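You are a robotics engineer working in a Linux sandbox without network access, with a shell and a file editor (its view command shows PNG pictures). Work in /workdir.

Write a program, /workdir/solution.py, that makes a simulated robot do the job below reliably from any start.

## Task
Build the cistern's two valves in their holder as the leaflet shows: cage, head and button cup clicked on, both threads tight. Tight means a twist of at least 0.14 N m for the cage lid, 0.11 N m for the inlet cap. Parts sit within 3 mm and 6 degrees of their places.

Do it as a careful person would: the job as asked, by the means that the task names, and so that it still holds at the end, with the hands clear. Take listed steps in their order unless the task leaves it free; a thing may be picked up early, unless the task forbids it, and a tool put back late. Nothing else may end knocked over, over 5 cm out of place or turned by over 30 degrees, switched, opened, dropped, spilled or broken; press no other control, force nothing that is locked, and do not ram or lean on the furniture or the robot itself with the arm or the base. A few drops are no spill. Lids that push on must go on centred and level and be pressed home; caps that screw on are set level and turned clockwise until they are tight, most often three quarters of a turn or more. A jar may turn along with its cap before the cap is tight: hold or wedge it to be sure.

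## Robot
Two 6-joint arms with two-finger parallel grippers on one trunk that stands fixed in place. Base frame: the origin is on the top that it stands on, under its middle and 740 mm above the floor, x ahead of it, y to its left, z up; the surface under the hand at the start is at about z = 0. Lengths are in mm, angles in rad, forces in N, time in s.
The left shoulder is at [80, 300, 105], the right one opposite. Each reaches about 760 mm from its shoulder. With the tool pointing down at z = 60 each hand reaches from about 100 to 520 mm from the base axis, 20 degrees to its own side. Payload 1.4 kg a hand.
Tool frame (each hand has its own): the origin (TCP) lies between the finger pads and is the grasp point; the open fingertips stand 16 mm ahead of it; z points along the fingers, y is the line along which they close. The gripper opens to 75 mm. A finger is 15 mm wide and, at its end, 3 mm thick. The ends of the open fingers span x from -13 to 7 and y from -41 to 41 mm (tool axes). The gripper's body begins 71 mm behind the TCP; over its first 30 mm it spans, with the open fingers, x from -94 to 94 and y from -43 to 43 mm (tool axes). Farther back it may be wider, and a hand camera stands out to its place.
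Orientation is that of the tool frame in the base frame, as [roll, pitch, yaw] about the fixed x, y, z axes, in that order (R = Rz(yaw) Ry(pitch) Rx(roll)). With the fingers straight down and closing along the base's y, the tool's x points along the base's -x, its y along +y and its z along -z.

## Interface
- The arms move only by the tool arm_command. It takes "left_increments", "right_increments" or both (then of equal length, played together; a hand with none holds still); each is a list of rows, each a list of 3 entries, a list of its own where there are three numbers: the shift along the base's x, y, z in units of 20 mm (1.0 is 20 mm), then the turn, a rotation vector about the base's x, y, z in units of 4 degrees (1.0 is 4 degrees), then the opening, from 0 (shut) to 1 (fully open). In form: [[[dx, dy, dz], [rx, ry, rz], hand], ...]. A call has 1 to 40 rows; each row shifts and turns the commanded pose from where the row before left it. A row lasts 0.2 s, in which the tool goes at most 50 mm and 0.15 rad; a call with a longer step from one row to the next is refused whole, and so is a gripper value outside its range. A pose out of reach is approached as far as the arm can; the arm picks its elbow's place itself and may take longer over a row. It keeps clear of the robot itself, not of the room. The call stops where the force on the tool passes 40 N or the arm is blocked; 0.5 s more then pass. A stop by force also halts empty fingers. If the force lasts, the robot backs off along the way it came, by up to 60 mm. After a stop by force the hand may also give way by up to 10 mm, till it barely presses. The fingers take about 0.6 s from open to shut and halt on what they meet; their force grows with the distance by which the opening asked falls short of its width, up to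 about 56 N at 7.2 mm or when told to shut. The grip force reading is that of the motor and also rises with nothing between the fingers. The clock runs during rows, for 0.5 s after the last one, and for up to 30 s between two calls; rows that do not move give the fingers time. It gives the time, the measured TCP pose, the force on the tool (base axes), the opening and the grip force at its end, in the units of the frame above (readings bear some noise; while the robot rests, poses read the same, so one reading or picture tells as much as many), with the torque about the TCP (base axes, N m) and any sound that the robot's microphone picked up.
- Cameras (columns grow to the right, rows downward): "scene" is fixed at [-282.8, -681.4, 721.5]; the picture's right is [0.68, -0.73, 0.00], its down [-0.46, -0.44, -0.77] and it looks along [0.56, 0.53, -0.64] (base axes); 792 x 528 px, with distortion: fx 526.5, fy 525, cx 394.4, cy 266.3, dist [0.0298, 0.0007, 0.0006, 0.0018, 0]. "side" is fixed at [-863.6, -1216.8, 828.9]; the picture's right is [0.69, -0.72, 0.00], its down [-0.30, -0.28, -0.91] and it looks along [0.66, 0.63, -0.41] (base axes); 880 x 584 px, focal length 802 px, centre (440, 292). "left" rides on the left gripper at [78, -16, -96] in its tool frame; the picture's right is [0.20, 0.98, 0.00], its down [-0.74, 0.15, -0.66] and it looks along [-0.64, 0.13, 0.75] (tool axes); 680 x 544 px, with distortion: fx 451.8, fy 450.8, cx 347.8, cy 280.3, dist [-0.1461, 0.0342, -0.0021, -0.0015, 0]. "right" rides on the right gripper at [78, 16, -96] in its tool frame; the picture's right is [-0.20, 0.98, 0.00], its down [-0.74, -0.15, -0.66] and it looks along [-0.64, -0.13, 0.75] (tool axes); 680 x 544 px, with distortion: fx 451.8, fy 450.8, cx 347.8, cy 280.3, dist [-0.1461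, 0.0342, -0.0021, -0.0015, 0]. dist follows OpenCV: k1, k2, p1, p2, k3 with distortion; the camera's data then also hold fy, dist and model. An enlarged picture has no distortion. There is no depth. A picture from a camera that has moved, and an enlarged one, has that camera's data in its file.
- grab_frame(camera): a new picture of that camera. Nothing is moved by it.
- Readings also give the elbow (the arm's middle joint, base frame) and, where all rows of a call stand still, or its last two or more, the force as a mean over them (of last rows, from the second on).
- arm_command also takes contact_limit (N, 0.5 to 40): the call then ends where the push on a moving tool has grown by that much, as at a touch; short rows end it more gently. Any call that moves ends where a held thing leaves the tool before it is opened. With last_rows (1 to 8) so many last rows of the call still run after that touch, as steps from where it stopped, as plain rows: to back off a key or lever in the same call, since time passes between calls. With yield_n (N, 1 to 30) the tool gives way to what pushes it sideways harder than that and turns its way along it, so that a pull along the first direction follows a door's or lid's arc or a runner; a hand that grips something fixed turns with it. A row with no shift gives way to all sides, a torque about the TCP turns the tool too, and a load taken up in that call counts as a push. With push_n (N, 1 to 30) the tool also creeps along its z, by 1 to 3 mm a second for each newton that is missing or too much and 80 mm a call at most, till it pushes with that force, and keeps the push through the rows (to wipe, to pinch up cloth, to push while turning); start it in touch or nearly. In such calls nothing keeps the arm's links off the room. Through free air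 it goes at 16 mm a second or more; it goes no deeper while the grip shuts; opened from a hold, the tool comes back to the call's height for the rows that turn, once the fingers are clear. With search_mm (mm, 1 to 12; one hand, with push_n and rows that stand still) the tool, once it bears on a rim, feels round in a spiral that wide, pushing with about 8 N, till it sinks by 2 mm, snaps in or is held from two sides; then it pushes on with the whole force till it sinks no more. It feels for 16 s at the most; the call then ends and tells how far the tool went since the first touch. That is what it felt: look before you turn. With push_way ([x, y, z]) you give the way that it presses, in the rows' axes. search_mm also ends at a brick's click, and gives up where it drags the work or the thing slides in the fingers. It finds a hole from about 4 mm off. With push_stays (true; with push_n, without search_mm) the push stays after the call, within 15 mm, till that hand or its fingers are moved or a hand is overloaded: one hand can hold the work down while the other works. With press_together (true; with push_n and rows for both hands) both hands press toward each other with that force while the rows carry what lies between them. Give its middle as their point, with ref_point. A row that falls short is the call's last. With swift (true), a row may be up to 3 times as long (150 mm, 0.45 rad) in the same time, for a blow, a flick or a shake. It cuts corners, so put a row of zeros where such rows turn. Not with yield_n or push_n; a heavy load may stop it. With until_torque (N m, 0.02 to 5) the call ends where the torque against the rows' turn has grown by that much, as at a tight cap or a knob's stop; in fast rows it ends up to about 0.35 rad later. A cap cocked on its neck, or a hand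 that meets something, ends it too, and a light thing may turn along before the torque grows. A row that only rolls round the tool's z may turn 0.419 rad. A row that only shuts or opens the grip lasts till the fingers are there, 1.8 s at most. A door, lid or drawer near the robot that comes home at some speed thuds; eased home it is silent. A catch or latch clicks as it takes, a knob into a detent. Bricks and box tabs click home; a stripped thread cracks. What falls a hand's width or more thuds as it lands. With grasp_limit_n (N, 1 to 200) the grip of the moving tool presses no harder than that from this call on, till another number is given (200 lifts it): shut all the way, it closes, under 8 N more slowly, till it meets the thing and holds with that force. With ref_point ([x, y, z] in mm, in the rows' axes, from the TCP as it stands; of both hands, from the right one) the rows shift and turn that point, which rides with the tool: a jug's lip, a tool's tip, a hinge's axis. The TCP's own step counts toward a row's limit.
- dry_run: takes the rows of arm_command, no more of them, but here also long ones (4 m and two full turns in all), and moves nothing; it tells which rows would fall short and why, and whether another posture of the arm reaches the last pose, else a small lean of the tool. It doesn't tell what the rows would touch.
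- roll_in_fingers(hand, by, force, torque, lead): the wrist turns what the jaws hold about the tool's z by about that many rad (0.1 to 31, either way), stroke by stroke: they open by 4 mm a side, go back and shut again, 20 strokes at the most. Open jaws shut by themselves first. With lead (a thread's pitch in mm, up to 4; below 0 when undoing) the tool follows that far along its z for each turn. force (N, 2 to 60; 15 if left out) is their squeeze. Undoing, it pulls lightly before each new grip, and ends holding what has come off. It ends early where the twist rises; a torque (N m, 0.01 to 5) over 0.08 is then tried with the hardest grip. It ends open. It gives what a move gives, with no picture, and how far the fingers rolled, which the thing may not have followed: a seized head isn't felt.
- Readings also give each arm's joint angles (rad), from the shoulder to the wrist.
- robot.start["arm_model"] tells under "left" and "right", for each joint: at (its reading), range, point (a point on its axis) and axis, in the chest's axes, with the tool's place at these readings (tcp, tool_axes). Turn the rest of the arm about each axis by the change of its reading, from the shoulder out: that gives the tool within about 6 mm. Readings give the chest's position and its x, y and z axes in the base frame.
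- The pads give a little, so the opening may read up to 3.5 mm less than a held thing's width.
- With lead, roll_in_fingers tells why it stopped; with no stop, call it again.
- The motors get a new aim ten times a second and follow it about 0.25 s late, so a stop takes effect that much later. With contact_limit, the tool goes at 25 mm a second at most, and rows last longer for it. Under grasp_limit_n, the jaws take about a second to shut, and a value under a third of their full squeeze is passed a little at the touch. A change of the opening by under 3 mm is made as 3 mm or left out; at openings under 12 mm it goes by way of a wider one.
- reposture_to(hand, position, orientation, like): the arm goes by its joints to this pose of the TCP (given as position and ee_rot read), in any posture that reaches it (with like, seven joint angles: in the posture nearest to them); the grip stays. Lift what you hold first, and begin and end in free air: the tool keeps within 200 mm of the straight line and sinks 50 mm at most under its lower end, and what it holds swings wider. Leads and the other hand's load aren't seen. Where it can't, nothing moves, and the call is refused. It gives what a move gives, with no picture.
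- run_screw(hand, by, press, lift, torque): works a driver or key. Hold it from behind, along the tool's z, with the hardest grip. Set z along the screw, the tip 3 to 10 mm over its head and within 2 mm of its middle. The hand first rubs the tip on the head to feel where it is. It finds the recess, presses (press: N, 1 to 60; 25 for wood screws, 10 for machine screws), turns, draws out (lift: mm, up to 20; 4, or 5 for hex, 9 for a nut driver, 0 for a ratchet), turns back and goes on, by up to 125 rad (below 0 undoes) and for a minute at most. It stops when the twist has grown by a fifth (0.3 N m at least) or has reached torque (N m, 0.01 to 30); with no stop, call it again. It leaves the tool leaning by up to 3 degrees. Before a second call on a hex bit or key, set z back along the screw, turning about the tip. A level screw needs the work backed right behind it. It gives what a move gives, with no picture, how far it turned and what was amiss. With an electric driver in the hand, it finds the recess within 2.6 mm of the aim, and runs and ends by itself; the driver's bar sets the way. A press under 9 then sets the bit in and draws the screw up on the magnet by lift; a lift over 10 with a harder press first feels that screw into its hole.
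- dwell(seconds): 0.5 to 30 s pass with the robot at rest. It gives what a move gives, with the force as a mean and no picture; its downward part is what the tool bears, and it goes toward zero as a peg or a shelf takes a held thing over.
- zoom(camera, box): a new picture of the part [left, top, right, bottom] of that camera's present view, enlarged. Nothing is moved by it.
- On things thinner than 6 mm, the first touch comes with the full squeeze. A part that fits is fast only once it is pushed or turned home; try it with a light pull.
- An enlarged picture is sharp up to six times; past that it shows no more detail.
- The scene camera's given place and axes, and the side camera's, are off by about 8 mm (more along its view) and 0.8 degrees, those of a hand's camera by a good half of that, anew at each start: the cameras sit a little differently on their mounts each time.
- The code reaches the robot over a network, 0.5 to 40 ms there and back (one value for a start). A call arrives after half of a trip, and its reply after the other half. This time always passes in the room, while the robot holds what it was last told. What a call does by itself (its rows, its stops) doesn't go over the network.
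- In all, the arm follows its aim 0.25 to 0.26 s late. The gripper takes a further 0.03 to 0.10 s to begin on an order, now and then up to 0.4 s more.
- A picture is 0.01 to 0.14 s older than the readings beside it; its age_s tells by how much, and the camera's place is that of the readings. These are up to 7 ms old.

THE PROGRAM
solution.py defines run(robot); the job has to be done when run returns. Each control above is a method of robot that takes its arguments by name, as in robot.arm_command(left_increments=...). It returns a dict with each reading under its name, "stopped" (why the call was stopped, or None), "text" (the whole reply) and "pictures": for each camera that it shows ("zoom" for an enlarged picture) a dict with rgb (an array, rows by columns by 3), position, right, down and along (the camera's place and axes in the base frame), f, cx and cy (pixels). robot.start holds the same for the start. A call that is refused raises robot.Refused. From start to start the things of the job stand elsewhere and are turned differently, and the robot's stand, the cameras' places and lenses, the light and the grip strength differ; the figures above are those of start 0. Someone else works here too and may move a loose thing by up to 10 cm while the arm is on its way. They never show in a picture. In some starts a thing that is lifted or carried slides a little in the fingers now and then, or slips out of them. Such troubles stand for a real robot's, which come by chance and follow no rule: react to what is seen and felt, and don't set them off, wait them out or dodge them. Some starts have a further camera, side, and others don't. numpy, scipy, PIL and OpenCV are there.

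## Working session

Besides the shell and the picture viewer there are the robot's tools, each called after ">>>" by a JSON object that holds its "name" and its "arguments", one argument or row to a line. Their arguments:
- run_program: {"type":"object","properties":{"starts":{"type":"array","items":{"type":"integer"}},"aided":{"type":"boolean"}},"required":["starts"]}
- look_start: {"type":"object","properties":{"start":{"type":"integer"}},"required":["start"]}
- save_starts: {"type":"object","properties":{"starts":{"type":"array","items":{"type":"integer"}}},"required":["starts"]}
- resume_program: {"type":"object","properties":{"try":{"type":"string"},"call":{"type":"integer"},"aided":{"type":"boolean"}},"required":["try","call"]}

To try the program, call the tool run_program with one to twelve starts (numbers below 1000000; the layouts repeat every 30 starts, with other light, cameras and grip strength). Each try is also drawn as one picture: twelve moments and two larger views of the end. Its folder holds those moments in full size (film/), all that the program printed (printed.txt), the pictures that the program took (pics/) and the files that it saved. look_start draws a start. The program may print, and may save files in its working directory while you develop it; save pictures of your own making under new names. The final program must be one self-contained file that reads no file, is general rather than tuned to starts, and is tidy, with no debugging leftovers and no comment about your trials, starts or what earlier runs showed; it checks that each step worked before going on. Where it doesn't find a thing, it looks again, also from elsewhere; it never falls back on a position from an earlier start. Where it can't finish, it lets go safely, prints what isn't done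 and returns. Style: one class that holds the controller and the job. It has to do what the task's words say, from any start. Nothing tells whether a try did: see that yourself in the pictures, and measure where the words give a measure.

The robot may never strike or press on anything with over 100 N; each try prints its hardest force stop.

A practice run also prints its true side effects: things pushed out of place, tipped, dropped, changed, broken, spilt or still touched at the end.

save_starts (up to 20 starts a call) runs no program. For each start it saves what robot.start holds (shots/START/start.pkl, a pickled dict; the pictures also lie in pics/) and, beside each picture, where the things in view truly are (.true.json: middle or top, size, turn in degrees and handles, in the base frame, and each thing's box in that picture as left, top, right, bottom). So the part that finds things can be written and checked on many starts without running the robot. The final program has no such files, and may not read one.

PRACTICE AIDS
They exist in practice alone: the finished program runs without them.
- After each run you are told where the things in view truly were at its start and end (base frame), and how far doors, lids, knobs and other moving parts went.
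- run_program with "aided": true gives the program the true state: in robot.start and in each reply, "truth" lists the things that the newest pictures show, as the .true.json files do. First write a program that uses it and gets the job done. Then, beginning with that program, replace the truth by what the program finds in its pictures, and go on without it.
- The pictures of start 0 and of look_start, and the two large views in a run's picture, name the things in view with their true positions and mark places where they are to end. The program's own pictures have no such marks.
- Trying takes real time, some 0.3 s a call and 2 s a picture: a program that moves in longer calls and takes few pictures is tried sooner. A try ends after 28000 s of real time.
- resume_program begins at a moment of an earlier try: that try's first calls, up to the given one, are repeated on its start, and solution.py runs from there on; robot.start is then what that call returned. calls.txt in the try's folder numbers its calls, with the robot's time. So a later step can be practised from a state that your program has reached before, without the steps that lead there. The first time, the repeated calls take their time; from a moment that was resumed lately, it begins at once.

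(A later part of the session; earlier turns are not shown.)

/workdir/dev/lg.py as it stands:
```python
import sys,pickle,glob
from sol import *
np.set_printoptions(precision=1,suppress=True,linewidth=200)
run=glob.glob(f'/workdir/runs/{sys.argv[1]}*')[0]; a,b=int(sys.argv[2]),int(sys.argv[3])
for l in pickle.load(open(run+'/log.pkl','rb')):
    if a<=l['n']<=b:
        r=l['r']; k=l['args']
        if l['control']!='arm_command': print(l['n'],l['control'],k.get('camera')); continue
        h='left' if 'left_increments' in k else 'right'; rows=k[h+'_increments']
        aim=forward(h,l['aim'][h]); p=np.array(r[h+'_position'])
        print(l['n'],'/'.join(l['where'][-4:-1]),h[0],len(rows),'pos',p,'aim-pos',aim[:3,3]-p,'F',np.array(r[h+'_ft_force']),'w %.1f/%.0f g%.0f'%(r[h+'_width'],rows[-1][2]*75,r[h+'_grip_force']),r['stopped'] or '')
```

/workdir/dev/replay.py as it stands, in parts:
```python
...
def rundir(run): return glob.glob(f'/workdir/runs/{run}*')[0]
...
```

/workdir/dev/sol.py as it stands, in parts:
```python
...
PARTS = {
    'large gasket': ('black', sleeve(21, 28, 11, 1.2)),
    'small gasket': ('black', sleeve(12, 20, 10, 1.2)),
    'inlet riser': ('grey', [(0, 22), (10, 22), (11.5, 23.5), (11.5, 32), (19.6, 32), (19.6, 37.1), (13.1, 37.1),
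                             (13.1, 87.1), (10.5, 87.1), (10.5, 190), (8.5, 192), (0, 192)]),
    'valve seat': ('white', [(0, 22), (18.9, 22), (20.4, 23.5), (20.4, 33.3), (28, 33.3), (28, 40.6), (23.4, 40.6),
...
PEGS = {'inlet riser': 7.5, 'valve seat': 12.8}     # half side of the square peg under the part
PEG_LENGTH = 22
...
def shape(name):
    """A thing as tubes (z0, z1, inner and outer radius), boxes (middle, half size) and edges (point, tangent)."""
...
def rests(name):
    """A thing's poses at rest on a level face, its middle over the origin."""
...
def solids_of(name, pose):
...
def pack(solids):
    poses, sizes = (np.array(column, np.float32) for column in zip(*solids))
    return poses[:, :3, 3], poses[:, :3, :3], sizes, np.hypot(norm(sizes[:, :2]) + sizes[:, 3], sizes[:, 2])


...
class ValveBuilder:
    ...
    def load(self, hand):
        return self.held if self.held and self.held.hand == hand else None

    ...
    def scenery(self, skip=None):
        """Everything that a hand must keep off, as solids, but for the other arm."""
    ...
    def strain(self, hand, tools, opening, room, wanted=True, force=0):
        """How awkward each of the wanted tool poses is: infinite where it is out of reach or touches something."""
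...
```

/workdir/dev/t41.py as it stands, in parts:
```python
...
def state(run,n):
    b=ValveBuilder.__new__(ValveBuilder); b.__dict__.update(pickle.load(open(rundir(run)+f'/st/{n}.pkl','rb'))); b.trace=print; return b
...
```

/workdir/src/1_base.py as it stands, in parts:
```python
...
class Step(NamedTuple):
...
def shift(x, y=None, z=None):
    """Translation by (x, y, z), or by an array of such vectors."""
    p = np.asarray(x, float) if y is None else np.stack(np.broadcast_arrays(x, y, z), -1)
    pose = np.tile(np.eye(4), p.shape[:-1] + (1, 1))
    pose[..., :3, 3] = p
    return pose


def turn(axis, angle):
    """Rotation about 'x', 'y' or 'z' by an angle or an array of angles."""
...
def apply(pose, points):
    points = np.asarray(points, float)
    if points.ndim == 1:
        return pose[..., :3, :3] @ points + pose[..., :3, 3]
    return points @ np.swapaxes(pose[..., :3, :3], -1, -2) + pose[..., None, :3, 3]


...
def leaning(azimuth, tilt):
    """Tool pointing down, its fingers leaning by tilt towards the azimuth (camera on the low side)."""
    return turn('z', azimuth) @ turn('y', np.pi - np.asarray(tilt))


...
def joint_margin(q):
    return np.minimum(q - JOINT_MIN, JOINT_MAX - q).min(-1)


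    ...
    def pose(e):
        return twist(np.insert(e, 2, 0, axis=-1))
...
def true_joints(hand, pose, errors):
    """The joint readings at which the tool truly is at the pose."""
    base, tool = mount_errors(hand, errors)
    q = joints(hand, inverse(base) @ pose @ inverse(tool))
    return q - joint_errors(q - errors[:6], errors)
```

```bash
cd /workdir; awk '$1>=806 && $1<=900' runs/048_start22/out.txt | cut -c1-170; python dev/lg.py 048_start22 889 899 2>&1 | cut -c1-220; echo; awk '$1>=94 && $1<=279' runs/048_start22/out.txt | cut -c1-150
```

```text
808 check 0.71 0.57
808   off deg[ 0.   0.4 -0. ] mm[-0.4  0.1  0.1]
808 CHECKPOINT inlet cap t933 c95
808 plan cage lid cost 1.6 left h8 t45 open 75 rest None
818 gripped 55.30 56.00 16.10
820  held l 0.62 dg 0.1d 0.2 
823  held l 0.60 rz 0.77 dg 0.2d 0.9 off 0.3d 0.8 -1.3 36.2
828  held l 0.63 rz 0.77 dg 0.1d 0.3 off 0.2d 0.1 -0.3 16.3
829   lower 0 [-0.6  0.3  9.4] 55.30
830   lower 0 [0.1 0.8 5.8] 55.30
831   lower 0 [2.  1.2 6. ] 55.30
831 CHECKPOINT thread cage lid t961 c100
896 TEXT stopped in row 4 (left hand): the held thing left the tool; the commanded pose is now the measured one
897 SETBACK cage lid stopped in row 4 (left hand): the held thing left the tool; the commanded pose is now the measured one
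889 turn_cap/regrip/set_opening l 2 pos [389.7 147.6 193.1] aim-pos [-2.2 -2.1  0.3] F [ 1.  -0.6 -0.1] w 67.5/67 g0 
890 turn_cap/regrip/press l 22 pos [385.1 140.2 187.3] aim-pos [-0.8 -2.2  0.2] F [-0.7  3.2 -1.3] w 67.5/67 g0 
891 turn_cap/regrip/set_opening l 2 pos [386.3 140.3 187.2] aim-pos [-2.  -2.3  0.3] F [-0.3  1.4 -0.3] w 55.5/0 g16 
892 turn_cap/bear_on/press l 2 pos [387.9 141.  188.1] aim-pos [-4.  -2.2 -1.8] F [-0.4 -0.1  0.3] w 55.3/0 g14 
893 turn_cap/bear_on/press l 2 pos [388.4 141.6 189.8] aim-pos [-4.9 -2.1 -3.1] F [-0.4  0.   0.9] w 54.5/0 g16 
894 turn_cap/bear_on/press l 2 pos [391.4 141.3 191.3] aim-pos [-8.2 -1.  -3.7] F [ 1.9 -2.8  1.5] w 54.3/0 g16 
895 turn_cap/bear_on/press l 2 pos [393.4 142.5 194.7] aim-pos [-10.5  -1.3  -6.4] F [1.5 0.1 0.9] w 51.1/0 g13 
896 turn_cap/bear_on/press l 4 pos [399.6 139.2 206.7] aim-pos [-23.1   7.  -26.1] F [-1.9  1.  -2.2] w 25.8/0 g0 stopped in row 4 (left hand): the held thing left the tool; the commanded pose is now the measured one
897 reposture_to None
898 dwell None
899 survey/take_post/travel l 15 pos [273.6 240.5 144. ] aim-pos [-0.6  1.1  0.4] F [ 1.1 -0.5  1. ] w 4.0/4 g0 

94 check 0.66 0.82
94   off deg[-0.3 -0.3  0. ] mm[ 0.8 -1.1  1.8]
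94 CHECKPOINT small gasket t136 c20
94 plan inlet riser cost 4.2 right h99 t-45 open 45 rest None
105 gripped 19.80 21.00 38.80
107  held r 0.79 dg 0.3d 0.3 
113  held r 0.84 lz 0.69 dg 1.8d 1.1 off 0.1d -4.0 1.0 54.3
120  held r 0.77 lz 0.71 dg 0.2d 0.9 off 0.2d -0.6 -0.7 36.4
127  held r 0.79 lz 0.74 dg 3.1d 0.4 off 0.3d 0.4 -0.7 25.7
135  held r 0.80 lz 0.74 dg 0.1d 0.1 off 0.3d 0.4 -1.0 26.5
143  held r 0.80 lz 0.74 dg 0.1d 0.1 off 0.5d -0.0 -0.5 27.7
144   lower 0 [ 0.3 -0.  24.8] 19.80
145   lower 0 [ 0.2 -0.1 21.7] 19.80
146   lower 0 [ 1.1  0.6 20.6] 19.80
146 SETBACK inlet riser the place is out of reach
149  held r 0.82 dg 0.1d 0.3 
152  held r 0.82 lz 0.72 dg 1.3d 0.9 off 0.4d -1.7 -1.2 52.5
157  held r 0.77 lz 0.70 dg 4.1d 0.8 off 0.2d -1.2 -1.1 36.4
165  held r 0.79 lz 0.71 dg 2.0d 0.1 off 0.4d -0.3 -1.2 35.6
169  held r 0.78 lz 0.71 dg 0.5d 0.3 off 0.3d -1.1 1.0 35.0
173  held r 0.79 lz 0.75 dg 2.3d 0.1 off 0.4d 0.1 -0.7 26.8
176  held r 0.79 lz 0.73 dg 0.6d 0.2 off 0.4d 0.1 -0.7 26.1
177   lower 0 [ 0.1 -0.  22.2] 19.80
178   lower 0 [ 1.1  0.4 20.2] 19.80
179   lower 0 [ 1.3  0.  19.9] 19.80
179 SETBACK inlet riser the place is out of reach
182  held r 0.79 dg 0.0d 0.3 
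187  held r 0.79 dg 0.1d 0.3 
194 plan inlet riser cost 4.0 right h70 t-60 open 50 rest None
204 gripped 25.10 26.20 35.00
206  held r 0.84 dg 0.3d 0.6 
206 SETBACK inlet riser it cannot be set down with this hold
209  held r 0.83 dg 0.0d 0.5 
209 SETBACK inlet riser it cannot be set down with this hold
212  held r 0.84 dg 0.0d 0.3 
217  held r 0.82 dg 0.1d 0.6 
225 plan inlet riser cost 1.6 right h97 t65 open 45 rest None
234 gripped 20.10 21.00 34.80
236  held r 0.92 dg 1.0d 1.1 
239  held r 0.74 lz 0.81 dg 8.5d 0.7 off 0.4d -3.3 -2.4 54.9
242  held r 0.76 lz 0.82 dg 0.2d 0.1 off 0.7d -4.0 -1.9 52.9
248  held r 0.77 lz 0.80 dg 0.6d 0.1 off 0.1d -0.5 -0.8 35.8
252  held r 0.77 lz 0.83 dg 0.5d 0.1 off 0.3d 0.1 -1.2 27.5
255  held r 0.81 lz 0.81 dg 0.1d 0.2 off 0.1d 0.6 -1.7 27.5
261  held r 0.82 lz 0.82 dg 0.1d 0.2 off 0.1d -0.1 -0.8 26.5
262   lower 0 [ 0.1 -0.8 21.3] 19.90
263   lower 0 [-0.6 -2.9 19.7] 19.90
264   lower 0 [ 0.9 -1.8 19.8] 19.90
265   lower 4 [-0.8 -1.7 18.2] 19.90
266   lower 0 [ 0.7 -1.4 19. ] 19.90
267   lower 4 [-0.9 -1.7 14.1] 19.90
268   lower 0 [ 2.2 -1.9 12.6] 19.90
269   lower 4 [ 1.3 -0.8 10.1] 19.90
270   lower 2.71 [ 1.3 -1.1  6.3] 19.90
271   lower 3.99 [ 1.  -0.8 -0.3] 19.90
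272   press 9.16 -3.59 [-1.1 -0.6  6.3]
273   press 13.16 -5.80 [-1.   0.  12.9]
275 down -0.20 0.00
279 check 0.79 0.74
279   off deg[ 0.6  0.7 -0. ] mm[-1.3  1.2  0.5]
279 CHECKPOINT inlet riser t313 c37
279 plan valve seat cost 4.4 left h113 t90 open 34 rest None
```

```bash
cd /workdir; awk '$1>=518 && $1<=580' runs/048_start20/out.txt | cut -c1-170; echo;  awk '$1>=123 && $1<=260' runs/048_start20/out.txt | cut -c1-150
```

```text
518 check 0.84 0.87
518   off deg[-0.6  0.4  0. ] mm[ 0.7  0.1 -0.1]
518 CHECKPOINT inlet head t597 c68
518 plan valve cage cost 2.3 left h71 t75 open 75 rest None
530 gripped 54.40 56.00 41.60
532  held l 0.80 dg 0.2d 1.7 
533 TEXT stopped in row 13 (left hand): the held thing left the tool; the commanded pose is now the measured one
534 SETBACK valve cage stopped in row 13 (left hand): the held thing left the tool; the commanded pose is now the measured one
556 SETBACK valve cage it is nowhere to be seen
576 SETBACK valve cage it is nowhere to be seen
578 forget valve cage True
578 SETBACK valve cage no hand can take it

123 check 0.75 0.86
123   off deg[ 0.9  0.6 -0. ] mm[-0.7  0.8  0.7]
123 CHECKPOINT inlet riser t147 c20
123 plan valve seat cost 5.9 left h99 t105 open 34 rest (array([117., -47.]), array([ 0.7, -0.7, -0.2]))
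132 gripped 8.90 10.20 36.60
134  held l 0.68 dg 0.7d 1.4 
139  held l 0.78 dg 4.2d 1.0 
146 DRY right hand would fall short: (row 4: the arm would meet the other arm; short by 26.0 mm and 0.175 rad; no clea
146 plan valve seat cost 5.4 right h98 t90 open 23 rest None
155 gripped 9.20 10.20 36.30
157  held r 0.77 dg 0.2d 0.5 
157 SETBACK valve seat it cannot be set down with this hold
160  held r 0.75 dg 0.2d 0.1 
160 SETBACK valve seat it cannot be set down with this hold
163  held r 0.77 dg 0.1d 0.1 
168  held r 0.74 dg 0.1d 0.2 
174 plan valve seat cost 4.6 right h100 t-60 open 34 rest (array([150., -80.]), array([0., 0., 1.]))
185 gripped 8.90 10.20 36.60
187  held r 0.78 dg 0.1d 0.3 
189  held r 0.72 dg 0.3d 0.5 
197 plan valve seat cost 0.6 left h96 t35 open 34 rest None
209 gripped 8.90 10.20 36.50
211  held l 0.82 dg 5.1d 0.7 
215  held l 0.76 rz 0.79 dg 1.1d 0.2 off 0.5d -1.4 0.2 56.0
220  held l 0.79 rz 0.81 dg 0.7d 0.4 off 0.1d -0.3 1.0 37.9
225  held l 0.80 rz 0.81 dg 0.1d 0.1 off 0.1d -0.4 0.5 26.6
226   lower 0 [-1.  -0.9 22. ] 8.90
227   lower 0 [-0.6  0.8 19.8] 8.90
228   lower 0 [-0.6  0.5 19.7] 8.90
229   lower 4 [ 2.4 -0.5 10.8] 8.90
230   lower 0 [ 0.8 -0.3  1.3] 8.90
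231   lower 0.00 [ 0.9 -0.   1.2] 8.90
232   press 4.50 0.39 [-0.6 -0.4  4.4]
233   press 8.50 -0.59 [-0.5 -0.3  8.9]
235 down 1.00 0.00
239 check 0.81 0.83
239   off deg[-0.2 -0.6  0. ] mm[ 0.4 -0.5  0.9]
239 CHECKPOINT valve seat t308 c37
240 DRY right hand would fall short: row 9 (row 9: the arm would meet the other arm; short by 7.0 mm and 0.0 rad; no c
241 plan height ring cost 5.8 right h8 t45 open 58 rest (array([550., -40.]), array([0., 0., 1.]))
247 TEXT right hand out of reach, approached as far as the arm can: row 5 (row 5: the arm would meet the robot's body; short by 11.0 mm and 0.0 rad)
248 SETBACK height ring the arm cannot get there
249 plan height ring cost 7.4 right h8 t45 open 58 rest (array([550., -40.]), array([0., 0., 1.]))
260 gripped 32.90 33.80 19.40
```

View /workdir/runs/048_start6/film.png

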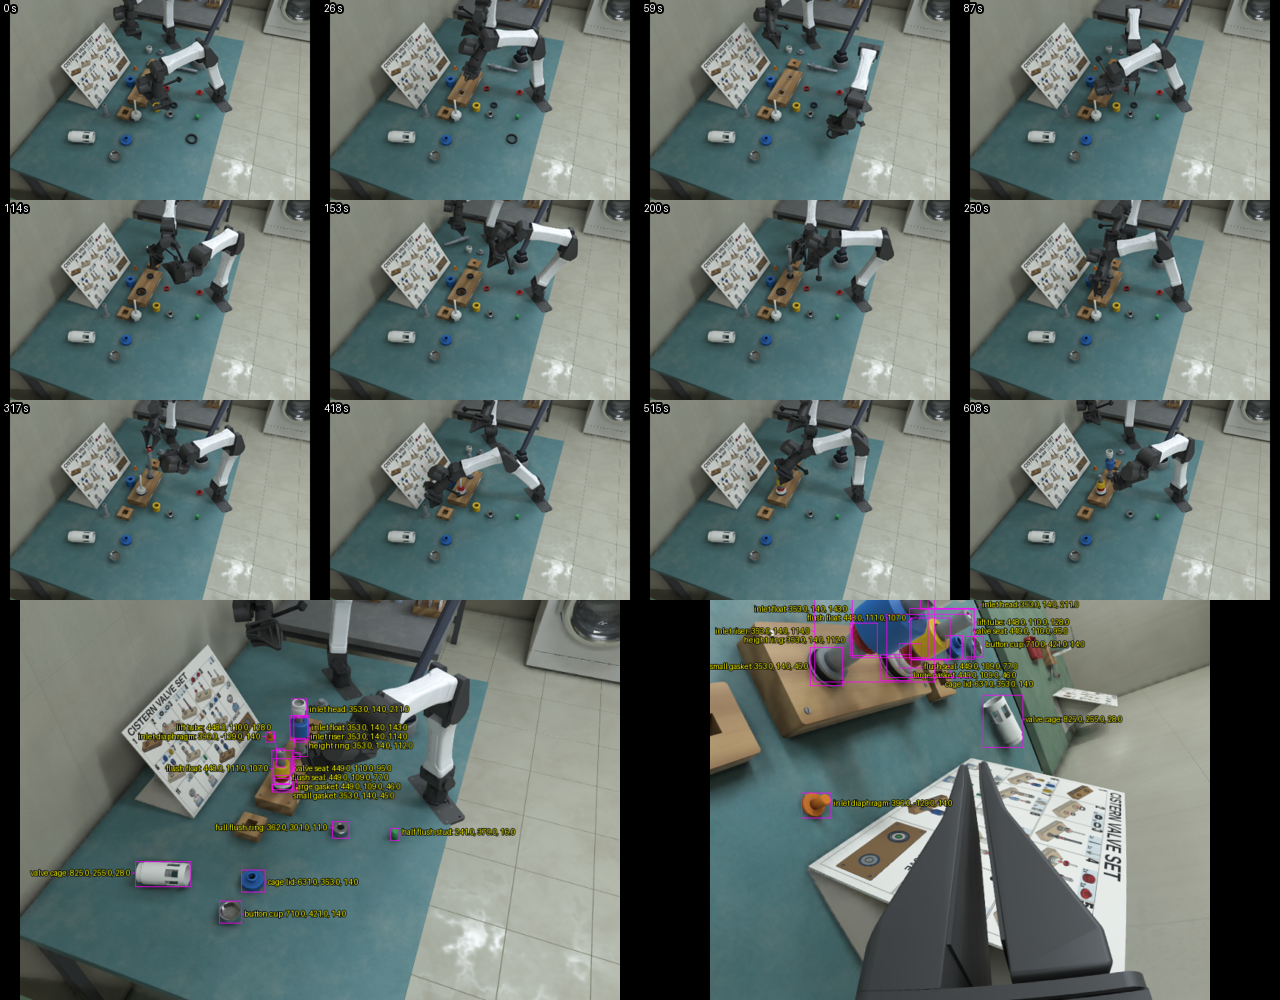

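```bash
cd /workdir/dev; cat > t49.py <<'EOF'
import sys,pickle,glob,numpy as np
from sol import *
d=glob.glob('/workdir/runs/'+sys.argv[1]+'*')[0]; a,b=map(int,sys.argv[2:4]); c=np.array(list(map(float,sys.argv[4:7])))
np.set_printoptions(precision=1,suppress=True,linewidth=200)
for l in pickle.load(open(d+'/log.pkl','rb')):
    if a<=l['n']<=b and l['control']=='arm_command':
        h='left' if 'left_increments' in l['args'] else 'right'; r=l['r']; p=np.array(r[h+'_position']); R=Rotation.from_euler('xyz',r[h+'_ee_rot']).as_matrix()
        print(l['n'],l['where'][-3],p,'az %.0f tilt %.0f roll %.0f'%(np.degrees(np.arctan2(R[1,2],R[0,2])),np.degrees(np.arccos(-R[2,2])),np.degrees(R[2,1])),'w',r[h+'_width'],'Mz %.2f'%(r[h+'_moment']+np.cross((p-c)/1000,r[h+'_ft_force']))[2],r[h+'_ft_force'],np.array(r[h+'_joint angles'])[[0,1,3,4,5,6]])
EOF
python t49.py 048_start22 868 896 390 145 180; cd ..; for s in 22 23 5 9; do echo == $s; awk '/plan flush seal/,/CHECKPOINT flush seal/' runs/048_start$s/out.txt | grep -v held | cut -c1-100 | tr '\n' '|' | sed 's/  */ /g' | cut -c1-1500; echo; done
```

```text
868 regrip [391.4 146.8 194.9] az -83 tilt 47 roll 0 w 67.5 Mz 0.01 [-0.1, -0.8, 0.3] [ 0.2  0.1  1.5  1.2  0.8 -1.1]
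869 regrip [384.8 139.9 188.5] az 41 tilt 43 roll -2 w 67.5 Mz -0.05 [-1.5, 2.5, -2.2] [0.7 0.2 1.4 1.4 2.3 1.4]
870 regrip [385.8 139.9 189.1] az 41 tilt 43 roll -3 w 55.5 Mz -0.01 [0.3, -1.1, 0.3] [0.7 0.2 1.4 1.4 2.3 1.4]
871 bear_on [386.9 140.6 191.1] az 18 tilt 44 roll -3 w 55.5 Mz 0.09 [-2.4, 0.7, 1.3] [ 0.6 -0.   1.7  1.   2.2  0.9]
872 bear_on [386.7 142.1 193.6] az -5 tilt 45 roll -3 w 55.5 Mz 0.09 [1.0, -2.6, 4.1] [ 0.5 -0.1  1.8  0.7  1.9  0.4]
873 bear_on [387.1 144.2 194.9] az -27 tilt 46 roll -2 w 55.5 Mz 0.08 [0.6, -1.2, 4.1] [ 0.4 -0.2  1.9  0.6  1.5  0. ]
874 bear_on [388.5 146.1 195.1] az -49 tilt 47 roll -1 w 55.5 Mz 0.07 [-2.3, 0.5, -0.1] [ 0.3 -0.1  1.8  0.7  1.2 -0.4]
875 bear_on [390.3 146.8 194.4] az -72 tilt 47 roll -0 w 55.5 Mz 0.10 [-2.7, -0.1, -0.2] [ 0.2  0.   1.7  1.   0.9 -0.8]
876 bear_on [390.8 146.9 193.8] az -82 tilt 47 roll 0 w 55.5 Mz 0.12 [-3.1, -1.0, 0.8] [ 0.2  0.1  1.5  1.2  0.8 -1.1]
877 bear_on [391.  145.7 194.6] az -83 tilt 47 roll 0 w 55.5 Mz -0.01 [-2.3, -0.1, -2.0] [ 0.2  0.1  1.5  1.2  0.8 -1.1]
878 regrip [390.  146.4 194. ] az -83 tilt 47 roll -0 w 67.5 Mz 0.02 [-1.1, -0.1, -0.6] [ 0.2  0.1  1.5  1.2  0.8 -1.1]
879 regrip [385.  139.4 188. ] az 41 tilt 43 roll -3 w 67.5 Mz -0.06 [-2.3, 3.1, -2.9] [0.7 0.2 1.4 1.4 2.3 1.4]
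880 regrip [385.7 139.2 188.4] az 41 tilt 43 roll -3 w 54.7 Mz -0.03 [-1.0, 2.6, -0.1] [0.7 0.2 1.4 1.4 2.3 1.4]
881 bear_on [386.4 139.9 190.3] az 18 tilt 44 roll -3 w 54.7 Mz 0.09 [1.8, -3.2, 3.6] [0.6 0.  1.7 1.  2.2 0.9]
882 bear_on [386.6 141.7 192.8] az -5 tilt 45 roll -3 w 54.7 Mz 0.09 [1.5, -2.7, 4.5] [ 0.6 -0.1  1.8  0.7  1.9  0.4]
883 bear_on [386.8 143.8 194.2] az -28 tilt 46 roll -2 w 54.7 Mz 0.14 [1.3, -1.2, 0.5] [ 0.4 -0.2  1.9  0.6  1.5  0. ]
884 bear_on [387.2 144.2 194.7] az -38 tilt 47 roll -2 w 54.7 Mz 0.09 [1.0, 0.4, 1.9] [ 0.4 -0.2  1.9  0.6  1.3 -0.2]
885 bear_on [388.1 146.4 193.9] az -60 tilt 47 roll -1 w 54.7 Mz 0.14 [-2.8, -2.2, -0.8] [ 0.3 -0.1  1.8  0.8  1.  -0.6]
886 bear_on [388.8 147.5 193.8] az -71 tilt 47 roll -1 w 54.5 Mz 0.24 [-3.3, -1.0, -1.1] [ 0.2  0.   1.7  1.   0.9 -0.8]
887 bear_on [390.  147.7 193.1] az -82 tilt 47 roll -0 w 54.5 Mz 0.28 [-3.4, -0.5, -2.0] [ 0.2  0.1  1.5  1.2  0.8 -1.1]
888 bear_on [389.8 147.8 193.5] az -82 tilt 47 roll -0 w 54.5 Mz 0.06 [1.0, -0.6, 1.6] [ 0.2  0.1  1.5  1.2  0.8 -1.1]
889 regrip [389.7 147.6 193.1] az -82 tilt 47 roll -0 w 67.5 Mz -0.00 [1.0, -0.6, -0.1] [ 0.2  0.1  1.5  1.2  0.8 -1.1]
890 regrip [385.1 140.2 187.3] az 41 tilt 43 roll -3 w 67.5 Mz -0.04 [-0.7, 3.2, -1.3] [0.7 0.2 1.4 1.4 2.3 1.4]
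891 regrip [386.3 140.3 187.2] az 42 tilt 43 roll -3 w 55.5 Mz 0.02 [-0.3, 1.4, -0.3] [0.7 0.2 1.4 1.4 2.3 1.4]
892 bear_on [387.9 141.  188.1] az 30 tilt 44 roll -3 w 55.3 Mz 0.23 [-0.4, -0.1, 0.3] [0.7 0.1 1.5 1.1 2.3 1.1]
893 bear_on [388.4 141.6 189.8] az 18 tilt 44 roll -3 w 54.5 Mz 0.31 [-0.4, 0.0, 0.9] [0.6 0.  1.7 1.  2.2 0.9]
894 bear_on [391.4 141.3 191.3] az 7 tilt 45 roll -4 w 54.3 Mz 0.40 [1.9, -2.8, 1.5] [ 0.6 -0.1  1.8  0.8  2.1  0.7]
895 bear_on [393.4 142.5 194.7] az -4 tilt 47 roll -3 w 51.1 Mz 0.12 [1.5, 0.1, 0.9] [ 0.5 -0.1  1.8  0.7  1.9  0.4]
896 bear_on [399.6 139.2 206.7] az -27 tilt 50 roll -2 w 25.8 Mz -0.05 [-1.9, 1.0, -2.2] [ 0.4 -0.2  1.9  0.6  1.5  0. ]
== 22
362 plan flush seal cost 2.4 left h12 t45 open 43 rest None|372 gripped 16.90 18.60 10.90|391 start 2 [ 0.4 -0.7 99.2] 17.30|392 start 5 [ 0.3 0.1 98.9] 16.50|393 start 8 [-0.1 1.6 96.6] 17.10|394 start 10 [-0.9 2.6 93.6] 18.20|395 start 12 [-0.6 2.5 91.7] 18.20|396 start 14 [-1.6 2.5 89.9] 18.20|397 start 16 [-2.5 3. 84.5] 18.20|398 start 18 [-2.9 3.4 76.4] 18.20|401 lower 6 [ 1.1 1.2 81. ] 22.20|402 lower 10 [ 0.5 1.7 79.7] 22.20|403 lower 14 [-0.7 2.2 76.6] 22.20|404 lower 12.48 [ 3.4 -0.8 76.3] 22.20|405 lower 16.48 [ 2.7 0.1 75.5] 22.20|406 lower 20.48 [ 1.3 0.2 72. ] 22.00|407 lower 18.74 [ 1.5 -0.7 68.8] 22.20|408 lower 20.91 [ 1.2 -1.3 68. ] 22.20|409 lower 24.91 [ 1. 0.3 67.4] 22.20|410 lower 28.91 [ 0.9 0.5 66.1] 22.20|411 down 78.46 0.00|415 check 0.81 0.75|415 off deg[ 4.9 -0. -0. ] mm[-0.1 0.7 78.2]|415 SETBACK flush seal it is not right down|415 plan flush seal cost 1.7 left h12 t55 open 43 rest None|421 gripped 17.90 18.60 14.30|422 start 2 [ 0.2 1.1 78.3] 18.20|425 lower 6 [-0.4 -0.3 77.6] 22.20|426 lower 5.18 [ 1. 0.7 77.5] 22.20|427 lower 9.18 [ 0. 0.2 76.4] 22.20|428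 lower 13.18 [-1.2 1.9 73.1] 22.20|429 lower 11.54 [-0.2 1.4 72.7] 22.20|430 lower 15.54 [-2. 1.8 70.3] 22.20|431 lower 14.32 [-0.5 2.3 66.7] 22.20|432 lower 15.62 [-0.7 2.4 62.5] 22.20|433 lower 17.32 [-0.8 2.4 55.7] 22.20|434 lower 18.22 [-1.4 1.9 42.6] 22.20|435 lower 17.48 [-1.1 2. 28.6] 22.20|436 lower 18.02 [-1.8 1.3 13.1] 22.20|437 lower 17.75 [-1.8 2.1 -2.9] 22.20|438 press 21.77 -10.13 

== 23
235 plan flush seal cost 3.1 right h12 t45 open 43 rest None|242 gripped 15.40 18.60 9.60|255 start 2 [ 0.3 -0.5 99.1] 16.50|256 start 5 [ 1.5 0. 98.2] 16.30|257 start 8 [ 0.4 -2.4 92.4] 18.00|258 start 10 [-1.6 -2.1 90.8] 18.30|259 start 12 [-1.1 -2.2 90. ] 18.30|260 start 14 [-0.8 -2.5 89.6] 18.30|261 start 16 [-1. -3.2 88.6] 18.30|262 start 18 [-1. -3.3 88.2] 18.30|263 start 20 [-1.9 -3.8 86.1] 18.30|267 lower 6 [-0.9 -1.6 93.7] 22.20|268 lower 10 [-0.9 -2.2 92.5] 22.20|269 lower 14 [-1.1 -2.9 91.6] 22.20|270 lower 18 [-1.1 -3.9 90.7] 22.20|271 lower 22 [-1.1 -5. 85.2] 22.20|272 lower 19.28 [-0.6 -4.3 84.6] 22.20|273 lower 23.28 [-0.7 -4.8 84.5] 22.20|274 lower 27.28 [-1. -5.1 83.7] 22.20|275 lower 31.28 [-0.9 -5.5 82.8] 22.20|276 down 94.96 0.00|280 check 0.37 0.54|280 off deg[ -1.9 -10.1 -0. ] mm[-0.5 0.2 94.2]|280 SETBACK flush seal it is not right down|280 plan flush seal cost 1.8 right h12 t55 open 43 rest None|282 SETBACK flush seal it is no longer where it was|282 plan flush seal cost 2.7 right h12 t55 open 43 rest None|288 gripped 18.50 18.60 7.40|289 start 2 [-0.1 -0.7 95. ] 18.30|290 start 5 [ 1.1 0.2 94. ] 18.30|291 start 8 [-0.2 0. 92.8] 18.30|292 start 10 [-1.3 0.4 91.2] 18.30|293 start 12 [-1.9 -0.1 86.7] 18.30|294 start 14 [-2.7 -0.5 78.7] 18.30|297 lower 6 [ 0.4 0.5 80. ] 22.20|298 lower 10 [-0.7 -1.8 77.9] 22.20|299 lower 8.91 [ 0.2 -1.3 76.4] 22.20|300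 lower 12.91 [-0.8 -2.4 74.5] 22.20|301 lower 11.93 [ 0.5 -2.3 72.6] 22.20|302 lower 13.78 [ 0.5 -2.3 66.

== 5
240 plan flush seal cost 3.1 left h12 t45 open 43 rest None|249 gripped 14.50 18.60 12.10|261 start 2 [ 3.1 0.7 101.6] 17.50|262 start 5 [ 1.7 0.5 99.4] 17.20|263 start 8 [ 2.1 -0.3 97.9] 17.20|264 start 10 [ 1.7 -1.9 96.6] 17.00|265 start 12 [ 1.5 -1.3 95.4] 17.20|266 start 14 [ 2.1 -1.6 94. ] 17.20|267 start 16 [ 1.9 -1.2 93.5] 17.20|268 start 18 [ 1.7 -1.2 92.8] 17.20|269 start 20 [ 1.4 -1.5 91.9] 17.20|273 lower 6 [ 4.8 -1.8 100.6] 22.10|274 lower 10 [ 2.9 -1. 99.2] 22.10|275 lower 14 [ 3.2 -2.1 97.7] 22.10|276 lower 13.24 [ 5.6 -1. 96.9] 22.10|277 lower 17.24 [ 5.4 -1.3 96.2] 22.10|278 lower 21.24 [ 4. -1.5 93.4] 21.90|279 lower 19.87 [ 4.2 -1.8 91.9] 21.90|280 lower 22.39 [ 4.4 -1.8 89.6] 21.90|281 lower 23.70 [ 4.2 -2.1 89. ] 21.90|282 lower 27.70 [ 4.1 -2.6 88.1] 21.90|283 lower 31.70 [ 3.9 -2.9 87.1] 21.90|284 down 100.54 0.00|288 check 0.22 0.25|288 askew 0.82 0.89|288 off deg[-26.9 2.3 -0. ] mm[-0.8 -1. 95.5]|288 SETBACK flush seal it is not right down|288 plan flush seal cost 2.1 left h12 t65 open 43 rest None|295 gripped 17.70 18.60 13.40|296 start 2 [ 0.5 -1.2 95.5] 17.90|297 start 5 [ 0.1 -1.3 93.9] 17.90|298 start 8 [ 0.3 -1.3 92.1] 17.90|299 start 10 [ 0.6 -2.1 89.3] 17.90|300 start 12 [-0.5 -3.1 83.1] 17.90|301 start 14 [-1.7 -2. 72. ] 17.90|304 lower 6 [ 0. -0. 73.] 23.00|305 lower 5.12 [ 0.8 0.7 72.6] 22.80|306 lower 9.12 [ 0.1 -0.2 71.4] 23.00|307 lower 13.12 [-1.7 -1.4 65.3] 23.00|308 lower 10.07 [ 0.4 -0.6 57. ] 23.00|309 lower 11.41 [ 0.3 -0.6 43.7] 23

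== 9
228 plan flush seal cost 2.6 right h12 t45 open 43 rest None|237 gripped 16.80 18.60 8.70|249 start 2 [ 0.8 -0.5 99.3] 17.50|255 check 0.87 0.81|255 off deg[-1.2 0.5 0. ] mm[ 0.6 -0.3 99. ]|255 SETBACK flush seal it is not right down|255 plan flush seal cost 2.4 right h12 t55 open 43 rest None|262 gripped 17.80 18.60 9.00|263 start 2 [ 1.2 -0.3 99. ] 17.80|264 start 5 [ 1.7 -0.8 98.3] 17.80|265 start 8 [ 0.9 -1.4 95.8] 17.80|266 start 10 [ 0.6 -1.4 93.5] 17.80|267 start 12 [ 0.6 -1.3 92.1] 17.80|268 start 14 [-0.5 -0.5 89.5] 17.80|269 start 16 [ 0.1 -1.5 87.3] 17.80|270 start 18 [-0.9 -2.4 79.2] 17.80|273 lower 6 [ 0.9 -0.1 83.9] 22.80|274 lower 10 [ 0.5 -0.8 82.7] 22.80|275 lower 14 [-0.6 -0.2 80.8] 22.80|276 lower 13.04 [ 1.9 0.2 80. ] 22.80|277 lower 17.04 [ 1.5 -0.6 78.7] 22.80|278 lower 21.04 [-0.6 -1.3 73.4] 22.80|279 lower 18.39 [ 0.2 0.4 73. ] 23.10|280 lower 22.39 [-1.2 -0.7 65.8] 22.80|281 lower 18.83 [ 0.3 0.9 65.2] 23.10|282 lower 22.83 [-2. -0.5 56.6] 22.80|283 lower 18.53 [-1.4 0.2 47.9] 22.80|284 lower 21.27 [-1.9 -0.5 30.6] 22.80|285 lower 19.75 [-1.6 -0.3 15.2] 22.80|286 lower 19.54 [-1. -0.8 0.4] 22.80|287 press 24.16 -10.29 [ 0.8 -1.4 20.6]|288 press 28.16 -11.62 [-4. -0.2 29.6]|290 down 0.87 0.00|294 check 0.86 0.78|294 off deg[0.3 0.1 0. ] mm[ 0. -1. -0.8]|294 CHECKPOINT flush seal t325 c36|
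```

```bash
cd /workdir/dev; cat t41.py; cat replay.py | head -60; sed -n '/^def shape/,/^def outline/p' ../src/2_shapes.py | head -70
```

```text
from replay import *
def state(run,n):
    b=ValveBuilder.__new__(ValveBuilder); b.__dict__.update(pickle.load(open(rundir(run)+f'/st/{n}.pkl','rb'))); b.trace=print; return b
if __name__=='__main__':
    for n in (29,31,33,36,185,192):
        b=state('041_start4',n)
        for h in HANDS:
            q=b.posture(h); fr=links(h,q)
            m,t,_=b.spheres(h,q[None],[b.width(h)]); g=sphere_gaps(m,t[:,3],b.room(h),100)[0]
            print(n,h,q,'elbow',fr[1][:3,3].round(),'wrist',fr[2][:3,3].round(),fr[3][:3,3].round(),'tcp',fr[4][:3,3].round(),'gap %.0f'%g.min(),m[0,g.argmin()].round())
    print(b.known['holder'].pose[:3,3],b.known['height ring'].pose[:3,3])
import json, glob, pickle, re, time, sys, os
from sol import *
import sol
from mont import mont
np.set_printoptions(precision=2,suppress=True,linewidth=200)
def pic(f):
    p=json.load(open(f[:-3]+'json')); p['rgb']=cv2.imread(f)[:,:,::-1].copy(); return p
def rundir(run): return glob.glob(f'/workdir/runs/{run}*')[0]
class Replay:
    def __init__(s,run):
        s.dir=rundir(run); s.log=pickle.load(open(s.dir+'/log.pkl','rb'))
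        s.start={**s.log[0]['r'],'pictures':{h:pic(f'{s.dir}/pics/000_{h}.png') for h in HANDS if os.path.exists(f'{s.dir}/pics/000_{h}.png')}}
        s.shots=[l for l in s.log if l['control'] in('grab_frame','zoom')]; s.byn={l['n']:l for l in s.log}
        fs=sorted([f for f in glob.glob(s.dir+'/pics/*.png') if '/000_' not in f],key=lambda f:int(f.split('/')[-1].split('_')[0]))
        for l,f in zip(s.shots[::-1],fs[::-1]): l['file']=f
    def reply(s,l):
        k='zoom' if l['control']=='zoom' else l['args']['camera']
        return {**l['r'],'pictures':{k:pic(l['file'])}}
    def grab_frame(s,camera,box=None): return s.reply(s.cur)
    zoom=grab_frame
def show(v,name,f,size=300,scale=None):
    c=f.uv.mean(0); half=max(np.ptp(f.uv,axis=0).max()*.62,25); k=size/2/half
    M=np.float32([[k,0,size/2-k*c[0]],[0,k,size/2-k*c[1]]]); im=np.uint8(np.clip(cv2.warpAffine(v.image,M,(size,size),flags=cv2.INTER_CUBIC),0,255))
    for x,y in (f.uv-c)*k+size/2: cv2.circle(im,(int(x*16),int(y*16)),12,(255,0,255),-1,cv2.LINE_AA,4)
    cv2.putText(im,'%s q%.2f r%.2f c%.2f'%(name.split()[-1],quality(f),f.rim,f.creases),(2,size-22),0,.45,(255,255,0)); cv2.putText(im,'f%.2f s%.2f fr%.2f sh%.2f st%.1f'%(f.filled,f.spilled,f.free,f.share,f.strain),(2,size-6),0,.45,(255,255,0))
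    return im
def load(run,tag):
    b=ValveBuilder.__new__(ValveBuilder); b.__dict__.update(pickle.load(open(rundir(run)+f'/ck_{tag}.pkl','rb'))); b.robot=Replay(run); return b
def view_of(b,n):
    l=b.robot.cur=b.robot.byn[n]; h=l['args']['camera']; b.reading.update(l['r']); b.watching[h]=None; b.play={k:np.zeros(6) for k in HANDS}
    if l['control']=='zoom': b.zoom_box=lambda *a:None
    return b.take_view(h,None if l['control']=='grab_frame' else 0)
def at(run,n,R=None):
    "the state just before picture call n, and that view"
    b=ValveBuilder.__new__(ValveBuilder); b.__dict__.update(pickle.load(open(rundir(run)+f'/st/{n-1}.pkl','rb'))); b.robot=R or Replay(run); b.glimpses=[]
    if not hasattr(b,'tables'): b.tables={h:[np.array(TABLE_HUE)] for h in HANDS}
    l=b.robot.cur=b.robot.byn[n]; b.zoom_box=lambda *a:None
    return b,b.take_view(l['args']['camera'],None if l['control']=='grab_frame' else 0)
def shape(name):
    """A thing as tubes (z0, z1, inner and outer radius), boxes (middle, half size) and edges (point, tangent)."""
    tubes, boxes, edges, walls = [], [], [], []
    if name in PARTS:
        colour, profile = PARTS[name]
        sides = list(zip(profile, profile[1:] + profile[:1]))
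        levels = sorted({z for _, z in profile})
        for z0, z1 in zip(levels, levels[1:]):
            radii = sorted(np.interp(z, *zip(*sorted([a[::-1], b[::-1]]))) for a, b in sides
                           if min(a[1], b[1]) <= z0 and max(a[1], b[1]) >= z1 for z in (z0, z1))
            tubes.append((z0, z1, radii[1], radii[-2]))
        edges = [circle(r, z) for r, z in profile if r]
        walls = [(a[0], z) for a, b in sides if a[0] == b[0] > 0 for z in np.arange(a[1] + .75, b[1], 1.5)]
        if name in PEGS:
            half = PEGS[name]
            boxes = [(0, 0, PEG_LENGTH / 2, half, half, PEG_LENGTH / 2)]
            edges += rectangle(half, half, 0)
            edges += [line((x, y, 0), (x, y, PEG_LENGTH)) for x in (-half, half) for y in (-half, half)]
        height, radius = levels[-1], max(r for r, _ in profile)
    elif name == 'holder':
        colour, height, radius = 'wood', HOLDER_TOP, 150
        boxes = [(0, 2.8, height / 2, 55, 135, height / 2)]
        edges = rectangle(55, 135, height, 2.8, 7) + rectangle(55, 135, 0, 2.8, 7)
        for y, half, ring in ((FLUSH, 14, 29.3), (INLET, 8.5, 21.3)):
            edges += rectangle(half, half, height, y) + [circle(r, height + 2.9, y) for r in (ring, ring + 2.5)]
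    elif name in BLOCKS:
        colour, height, radius = 'wood', 26, 50
        boxes = [(0, 0, 13, 35, 35, 13)]
        edges = rectangle(35, 35, 26, 0, 5) + rectangle(35, 35, 0, 0, 5) + rectangle(*[BLOCKS[name][0]] * 2, 26)
    else:
        colour, height, radius = 'white', LEAFLET_HEIGHT, LEAFLET_WIDTH / 2
        boxes = [(5, 0, height / 2, 5, radius, height / 2)]
        edges = [line((0, -radius, z), (0, radius, z)) for z in (0, height)]
    period = 0 if name in PARTS and name not in PEGS else 2 * np.pi if name == 'holder' else np.pi / 2
    return SimpleNamespace(colour=colour, height=height, radius=radius, period=period, edges=np.vstack(edges),
                           tubes=np.reshape(tubes, (-1, 4)), boxes=np.reshape(boxes, (-1, 6)),
                           walls=np.reshape(walls, (-1, 2)), middle=np.array([0, 0, height / 2]))


def blocks_rays(name, start, end, shrink):
    """Which of the segments from start to end (in the thing's frame) pass through it."""
    model = shape(name)
    start, way = start[:, None], (end - start)[:, None] + 1e-9
    hit = np.zeros(len(start), bool)
    if len(model.tubes):
        z0, z1, inner, outer = model.tubes.T
        a, b = (z0 - start[..., 2]) / way[..., 2], (z1 - start[..., 2]) / way[..., 2]
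        enter, leave = np.maximum(np.minimum(a, b), 0), np.minimum(np.maximum(a, b), 1)
        ww, sw, ss = ((u[..., :2] * v[..., :2]).sum(-1) for u, v in ((way, way), (start, way), (start, start)))
        near, first, last = (ss + t * (2 * sw + t * ww) for t in (np.clip(-sw / ww, enter, leave), enter, leave))
        hit |= ((enter < leave) & (near < (outer - shrink) ** 2)
                & (np.maximum(first, last) > (inner + shrink * (inner > 0)) ** 2)).any(1)
    if len(model.boxes):
        middle, half = (model.boxes[:, :3] - start) / way, (model.boxes[:, 3:] - shrink) / abs(way)
        hit |= (np.maximum((middle - half).max(-1), 0) < np.minimum((middle + half).min(-1), 1)).any(1)
    return hit


def outline(name, eye, every=1):
```

```bash
cd /workdir/dev; cat > t50.py <<'EOF'
from t41 import *
name='valve cage'
for run,n in(('048_start6',546),('048_start20',577)):
    ns=sorted(int(f.split('/')[-1][:-4]) for f in glob.glob(rundir(run)+'/st/*.pkl')); n=max(k for k in ns if k<=n)
    b=state(run,n); t=b.known.get(name) or b.last_seen[name]; pose=t.pose
    print(run,n,apply(pose,shape(name).middle),pose[:3,2],b.errors['left'][:6])
    room=pack(b.scenery(name)+solids_of(name,pose)); sp=np.radians(np.arange(0,360,5))
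    for label,h,mid,w,pad in(('end',8,0,75,(1,0,10)),('end',15,0,75,(1,0,10)),('h30',30,0,75,(1,0,10)),('top',100,0,75,(1,0,10)),('top',113,0,72,(1,0,10)),('wall',5,26,24,(1,0,10)),('wall',115,22,24,(1,0,10))):
        tl=np.radians(np.arange(-180,180,5)); 
        tools=np.array([turn('z',sp)@shift(0,mid,h)@leaning(0,a)@shift(-np.array(pad)) for a in tl]); T=pose@tools
        rm=room if label!='wall' else pack(b.scenery(name))
        c=b.strain('left',T,w,rm); q=true_joints('left',T,b.errors['left'])
        ok=np.isfinite(c)
        if label=='wall': ok&=(abs(tl)>2.3)[:,None] if h<50 else (abs(tl)<.8)[:,None]; c[~ok]=np.inf
        print(label,h,'feasible',ok.sum(),'reach',(joint_margin(q)>.06).sum())
        for i in np.argsort(c,axis=None)[:3]:
            i=np.unravel_index(i,c.shape)
            if ok[i]: print('   c%.1f tilt %.0f spin %.0f level %.2f toolz'%(c[i],np.degrees(tl[i[0]]),np.degrees(sp[i[1]]),T[i][2,1]),T[i][:3,2],q[i])
EOF
python t50.py
```

```text
048_start6 546 [834.68 250.56  28.28] [ 0.88 -0.48  0.  ] [-0.    0.01  0.   -0.04  0.01 -0.05]
end 8 feasible 0 reach 591
end 15 feasible 0 reach 558
h30 30 feasible 0 reach 446
top 100 feasible 0 reach 0
top 113 feasible 0 reach 0
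wall 5 feasible 18 reach 551
   c0.5 tilt 160 spin 80 level 0.99 toolz [ 0.99 -0.16 -0.06] [-0.07  1.16  1.22 -0.72  0.08  1.46]
   c0.6 tilt 160 spin 75 level 0.97 toolz [ 0.98 -0.16 -0.08] [-0.06  1.15  1.21 -0.66  0.09  1.38]
   c0.9 tilt 155 spin 80 level 0.99 toolz [ 0.99 -0.07 -0.07] [-0.1   1.17  1.19 -0.68 -0.03  1.46]
wall 115 feasible 0 reach 0Traceback (most recent call last):
  File "/workdir/dev/t50.py", line 5, in <module>
    b=state(run,n); t=b.known.get(name) or b.last_seen[name]; pose=t.pose
                                           ~~~~~~~~~~~^^^^^^
KeyError: 'valve cage'
```

```bash
cd /workdir/dev; cat > t51.py <<'EOF'
from sol import *
for name in PARTS:
    model=shape(name)
    rim = np.array([p for p in PARTS[name][1] + [(PEGS.get(name, 0), 0)] if p[0]], float)
    bottom, top, inner, outer = np.r_[model.tubes, [[0, PEG_LENGTH, 0, PEGS.get(name, 0) * 1.13]]].T
    centre = np.average((bottom + top) / 2, weights=(top - bottom) * (outer ** 2 - inner ** 2))
    t=np.radians(np.arange(0,181)); d=(rim[:, :1] * np.sin(t) - (rim[:, 1:] - centre) * np.cos(t)).max(0)
    ex=[(i,'lo' if d[i]<d[i-1] else 'hi',round(float(d[i]),1)) for i in range(1,180) if (d[i]-d[i-1])*(d[i+1]-d[i])<0]
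    print(name,'com %.1f'%centre,'0:%.1f'%d[0],*['%d%s:%s'%e for e in ex],'180:%.1f'%d[-1],{k:round(np.degrees(np.arccos(v[2,2]))) for k,v in rests(name).items()})
EOF
python t51.py
```

```text
large gasket com 5.5 0:5.5 81hi:28.3 90lo:28.0 99hi:28.3 180:5.5 {'upright': 0, 'lying': 90}
small gasket com 5.0 0:5.0 79hi:20.4 90lo:20.0 101hi:20.4 180:5.0 {'upright': 0, 'lying': 90}
inlet riser com 90.5 0:90.5 5hi:90.8 93lo:16.8 175hi:101.9 180:101.5 {'upright': 0, 'lying': 93}
valve seat com 39.3 0:39.3 18hi:41.4 66lo:28.0 78hi:28.6 90lo:28.0 93hi:28.0 101lo:27.7 179hi:113.7 180:113.7 {'upright': 0, 'lying': 101, 'leaning': 90}
height ring com 7.0 0:7.0 68hi:18.3 90lo:16.9 112hi:18.3 180:7.0 {'upright': 0, 'lying': 90}
flush seal com 4.3 0:4.3 78hi:21.4 134lo:14.8 142hi:14.9 180:11.7 {'upright': 0, 'lying': 134, 'upside down': 180}
lift tube com 39.9 0:39.9 23hi:43.4 94lo:14.4 168hi:47.1 180:46.1 {'upright': 0, 'lying': 94, 'upside down': 180}
inlet float com 24.0 0:24.0 51hi:34.5 90lo:27.0 129hi:34.5 180:24.0 {'upright': 0, 'lying': 90}
flush float com 18.0 0:18.0 52hi:27.1 90lo:21.5 128hi:27.1 180:18.0 {'upright': 0, 'lying': 90}
inlet head com 19.2 0:19.2 40hi:25.0 76lo:20.2 138hi:25.3 180:18.8 {'upright': 0, 'lying': 76, 'upside down': 180}
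valve cage com 60.0 0:60.0 25hi:66.2 90lo:28.0 159hi:64.3 180:60.0 {'upright': 0, 'lying': 90, 'upside down': 180}
inlet diaphragm com 9.0 0:9.0 59hi:15.6 109lo:11.1 165hi:18.4 180:17.7 {'upright': 0, 'lying': 109, 'upside down': 180}
inlet cap com 12.9 0:12.9 60hi:25.9 90lo:22.5 95hi:22.6 130lo:18.6 151hi:19.6 180:17.1 {'upright': 0, 'lying': 130, 'leaning': 90, 'upside down': 180}
cage lid com 12.3 0:12.3 66hi:30.6 90lo:28.0 96hi:28.2 180:15.7 {'upright': 0, 'lying': 90, 'upside down': 180}
button cup com 14.9 0:14.9 48hi:22.4 59lo:22.1 88hi:25.0 90lo:25.0 116hi:27.8 180:12.1 {'upright': 0, 'lying': 59, 'leaning': 90, 'upside down': 180}
full flush ring com 11.0 0:11.0 65hi:23.1 90lo:21.0 115hi:23.1 180:11.0 {'upright': 0, 'lying': 90}
half flush stud com 15.5 0:15.5 26hi:17.2 90lo:8.9 154hi:17.2 180:15.5 {'upright': 0, 'lying': 90}
```

```bash
cd /workdir/dev; sed -n '/^def circle/,/^def line/p;/^def may_lean/,/^def make_view/p' ../src/2_shapes.py; grep -n "rests(" ../src/*.py | cut -c1-170; cat ed.py
```

```text
def circle(radius, z, y=0):
    angle = np.linspace(0, 2 * np.pi, int(radius * 4) + 8, endpoint=False)
    c, s = np.cos(angle), np.sin(angle)
    return np.c_[radius * c, radius * s + y, z + 0 * c, -s, c, 0 * c]


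def line(a, b, trim=0):
def may_lean(name, pose):
    """Is a loose thing's tilt uncertain? Even upright, a part on a narrow peg may lean on something."""
    return abs(pose[2, 2]) < .99 or name in PEGS


# ---------------------------------------------------------------- pictures

@lru_cache(None)
def hue_tables():
    """For each hue, how well every pair of log ratios matches it; shine pales a colour, shade deepens it."""
    grid = np.stack(np.meshgrid(*[np.arange(-128, 128) / 64] * 2, indexing='ij'), -1)
    plain, match = np.array(HUES['plain']), {}
    for name, hue in HUES.items():
        way = hue - plain + 1e-6
        low, high = {'table': (.8, 1.6), 'wood': (.65, 1.5)}.get(name, (.55, 1.6))
        along = np.clip((grid - plain) @ way / (way @ way), low, high)
        match[name] = 1 / (.03 + norm(grid - plain - along[..., None] * way)) ** 4
    return {name: (m / sum(match.values())).astype(np.float32) for name, m in match.items()}


def make_view(picture, table):
../src/2_shapes.py:117:def rests(name):
../src/5_see.py:216:        model, rest = shape(name), shift(0, 0, level) @ rests(name)[state]
../src/5_see.py:275:            states = [state for state in rests(name)
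../src/5_see.py:300:            rest = unspun(shift(x, y, fit.level) @ heading(fit.pose) @ rests(fit.name)[fit.state], fit.pose)
../src/6_plan.py:71:    def free_rests(self, name, pose):
../src/6_plan.py:77:        states = ['upright'] * upright + ['lying'] * int(pose[2, 2] < .7 and 'lying' in rests(name))
../src/6_plan.py:80:            poses = shift(spots * (1, 1, 0))[:, None] @ turn('z', SPINS[::3] if state == 'lying' else [0]) @ rests(name)[state]
../src/6_plan.py:107:            stops += self.free_rests(name, pose)
../src/7_act.py:397:        for rest in self.free_rests(self.held.name, origin) + [origin]:
def sub(p,*pairs):
    p='/workdir/src/'+__import__('glob').glob(p+'*.py',root_dir='/workdir/src')[0]; s=open(p).read()
    for a,b in zip(pairs[::2],pairs[1::2]):
        assert s.count(a)==1,(p,a,s.count(a)); s=s.replace(a,b)
    open(p,'w').write(s)
def method(p,name,text):
    "replaces a whole method/function"
    import re
    p='/workdir/src/'+__import__('glob').glob(p+'*.py',root_dir='/workdir/src')[0]; s=open(p).read()
    m=re.search(r'^( *)def %s\(.*?(?=^\1(?:def |# ---|@|class )|^[^ \n]|\Z)'%name,s,re.S|re.M); assert m,name
    old=m.group(0); tail=old[len(old.rstrip('\n')):]
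    open(p,'w').write(s[:m.start()]+(text.strip('\n')+tail if text else '')+s[m.end():])
```

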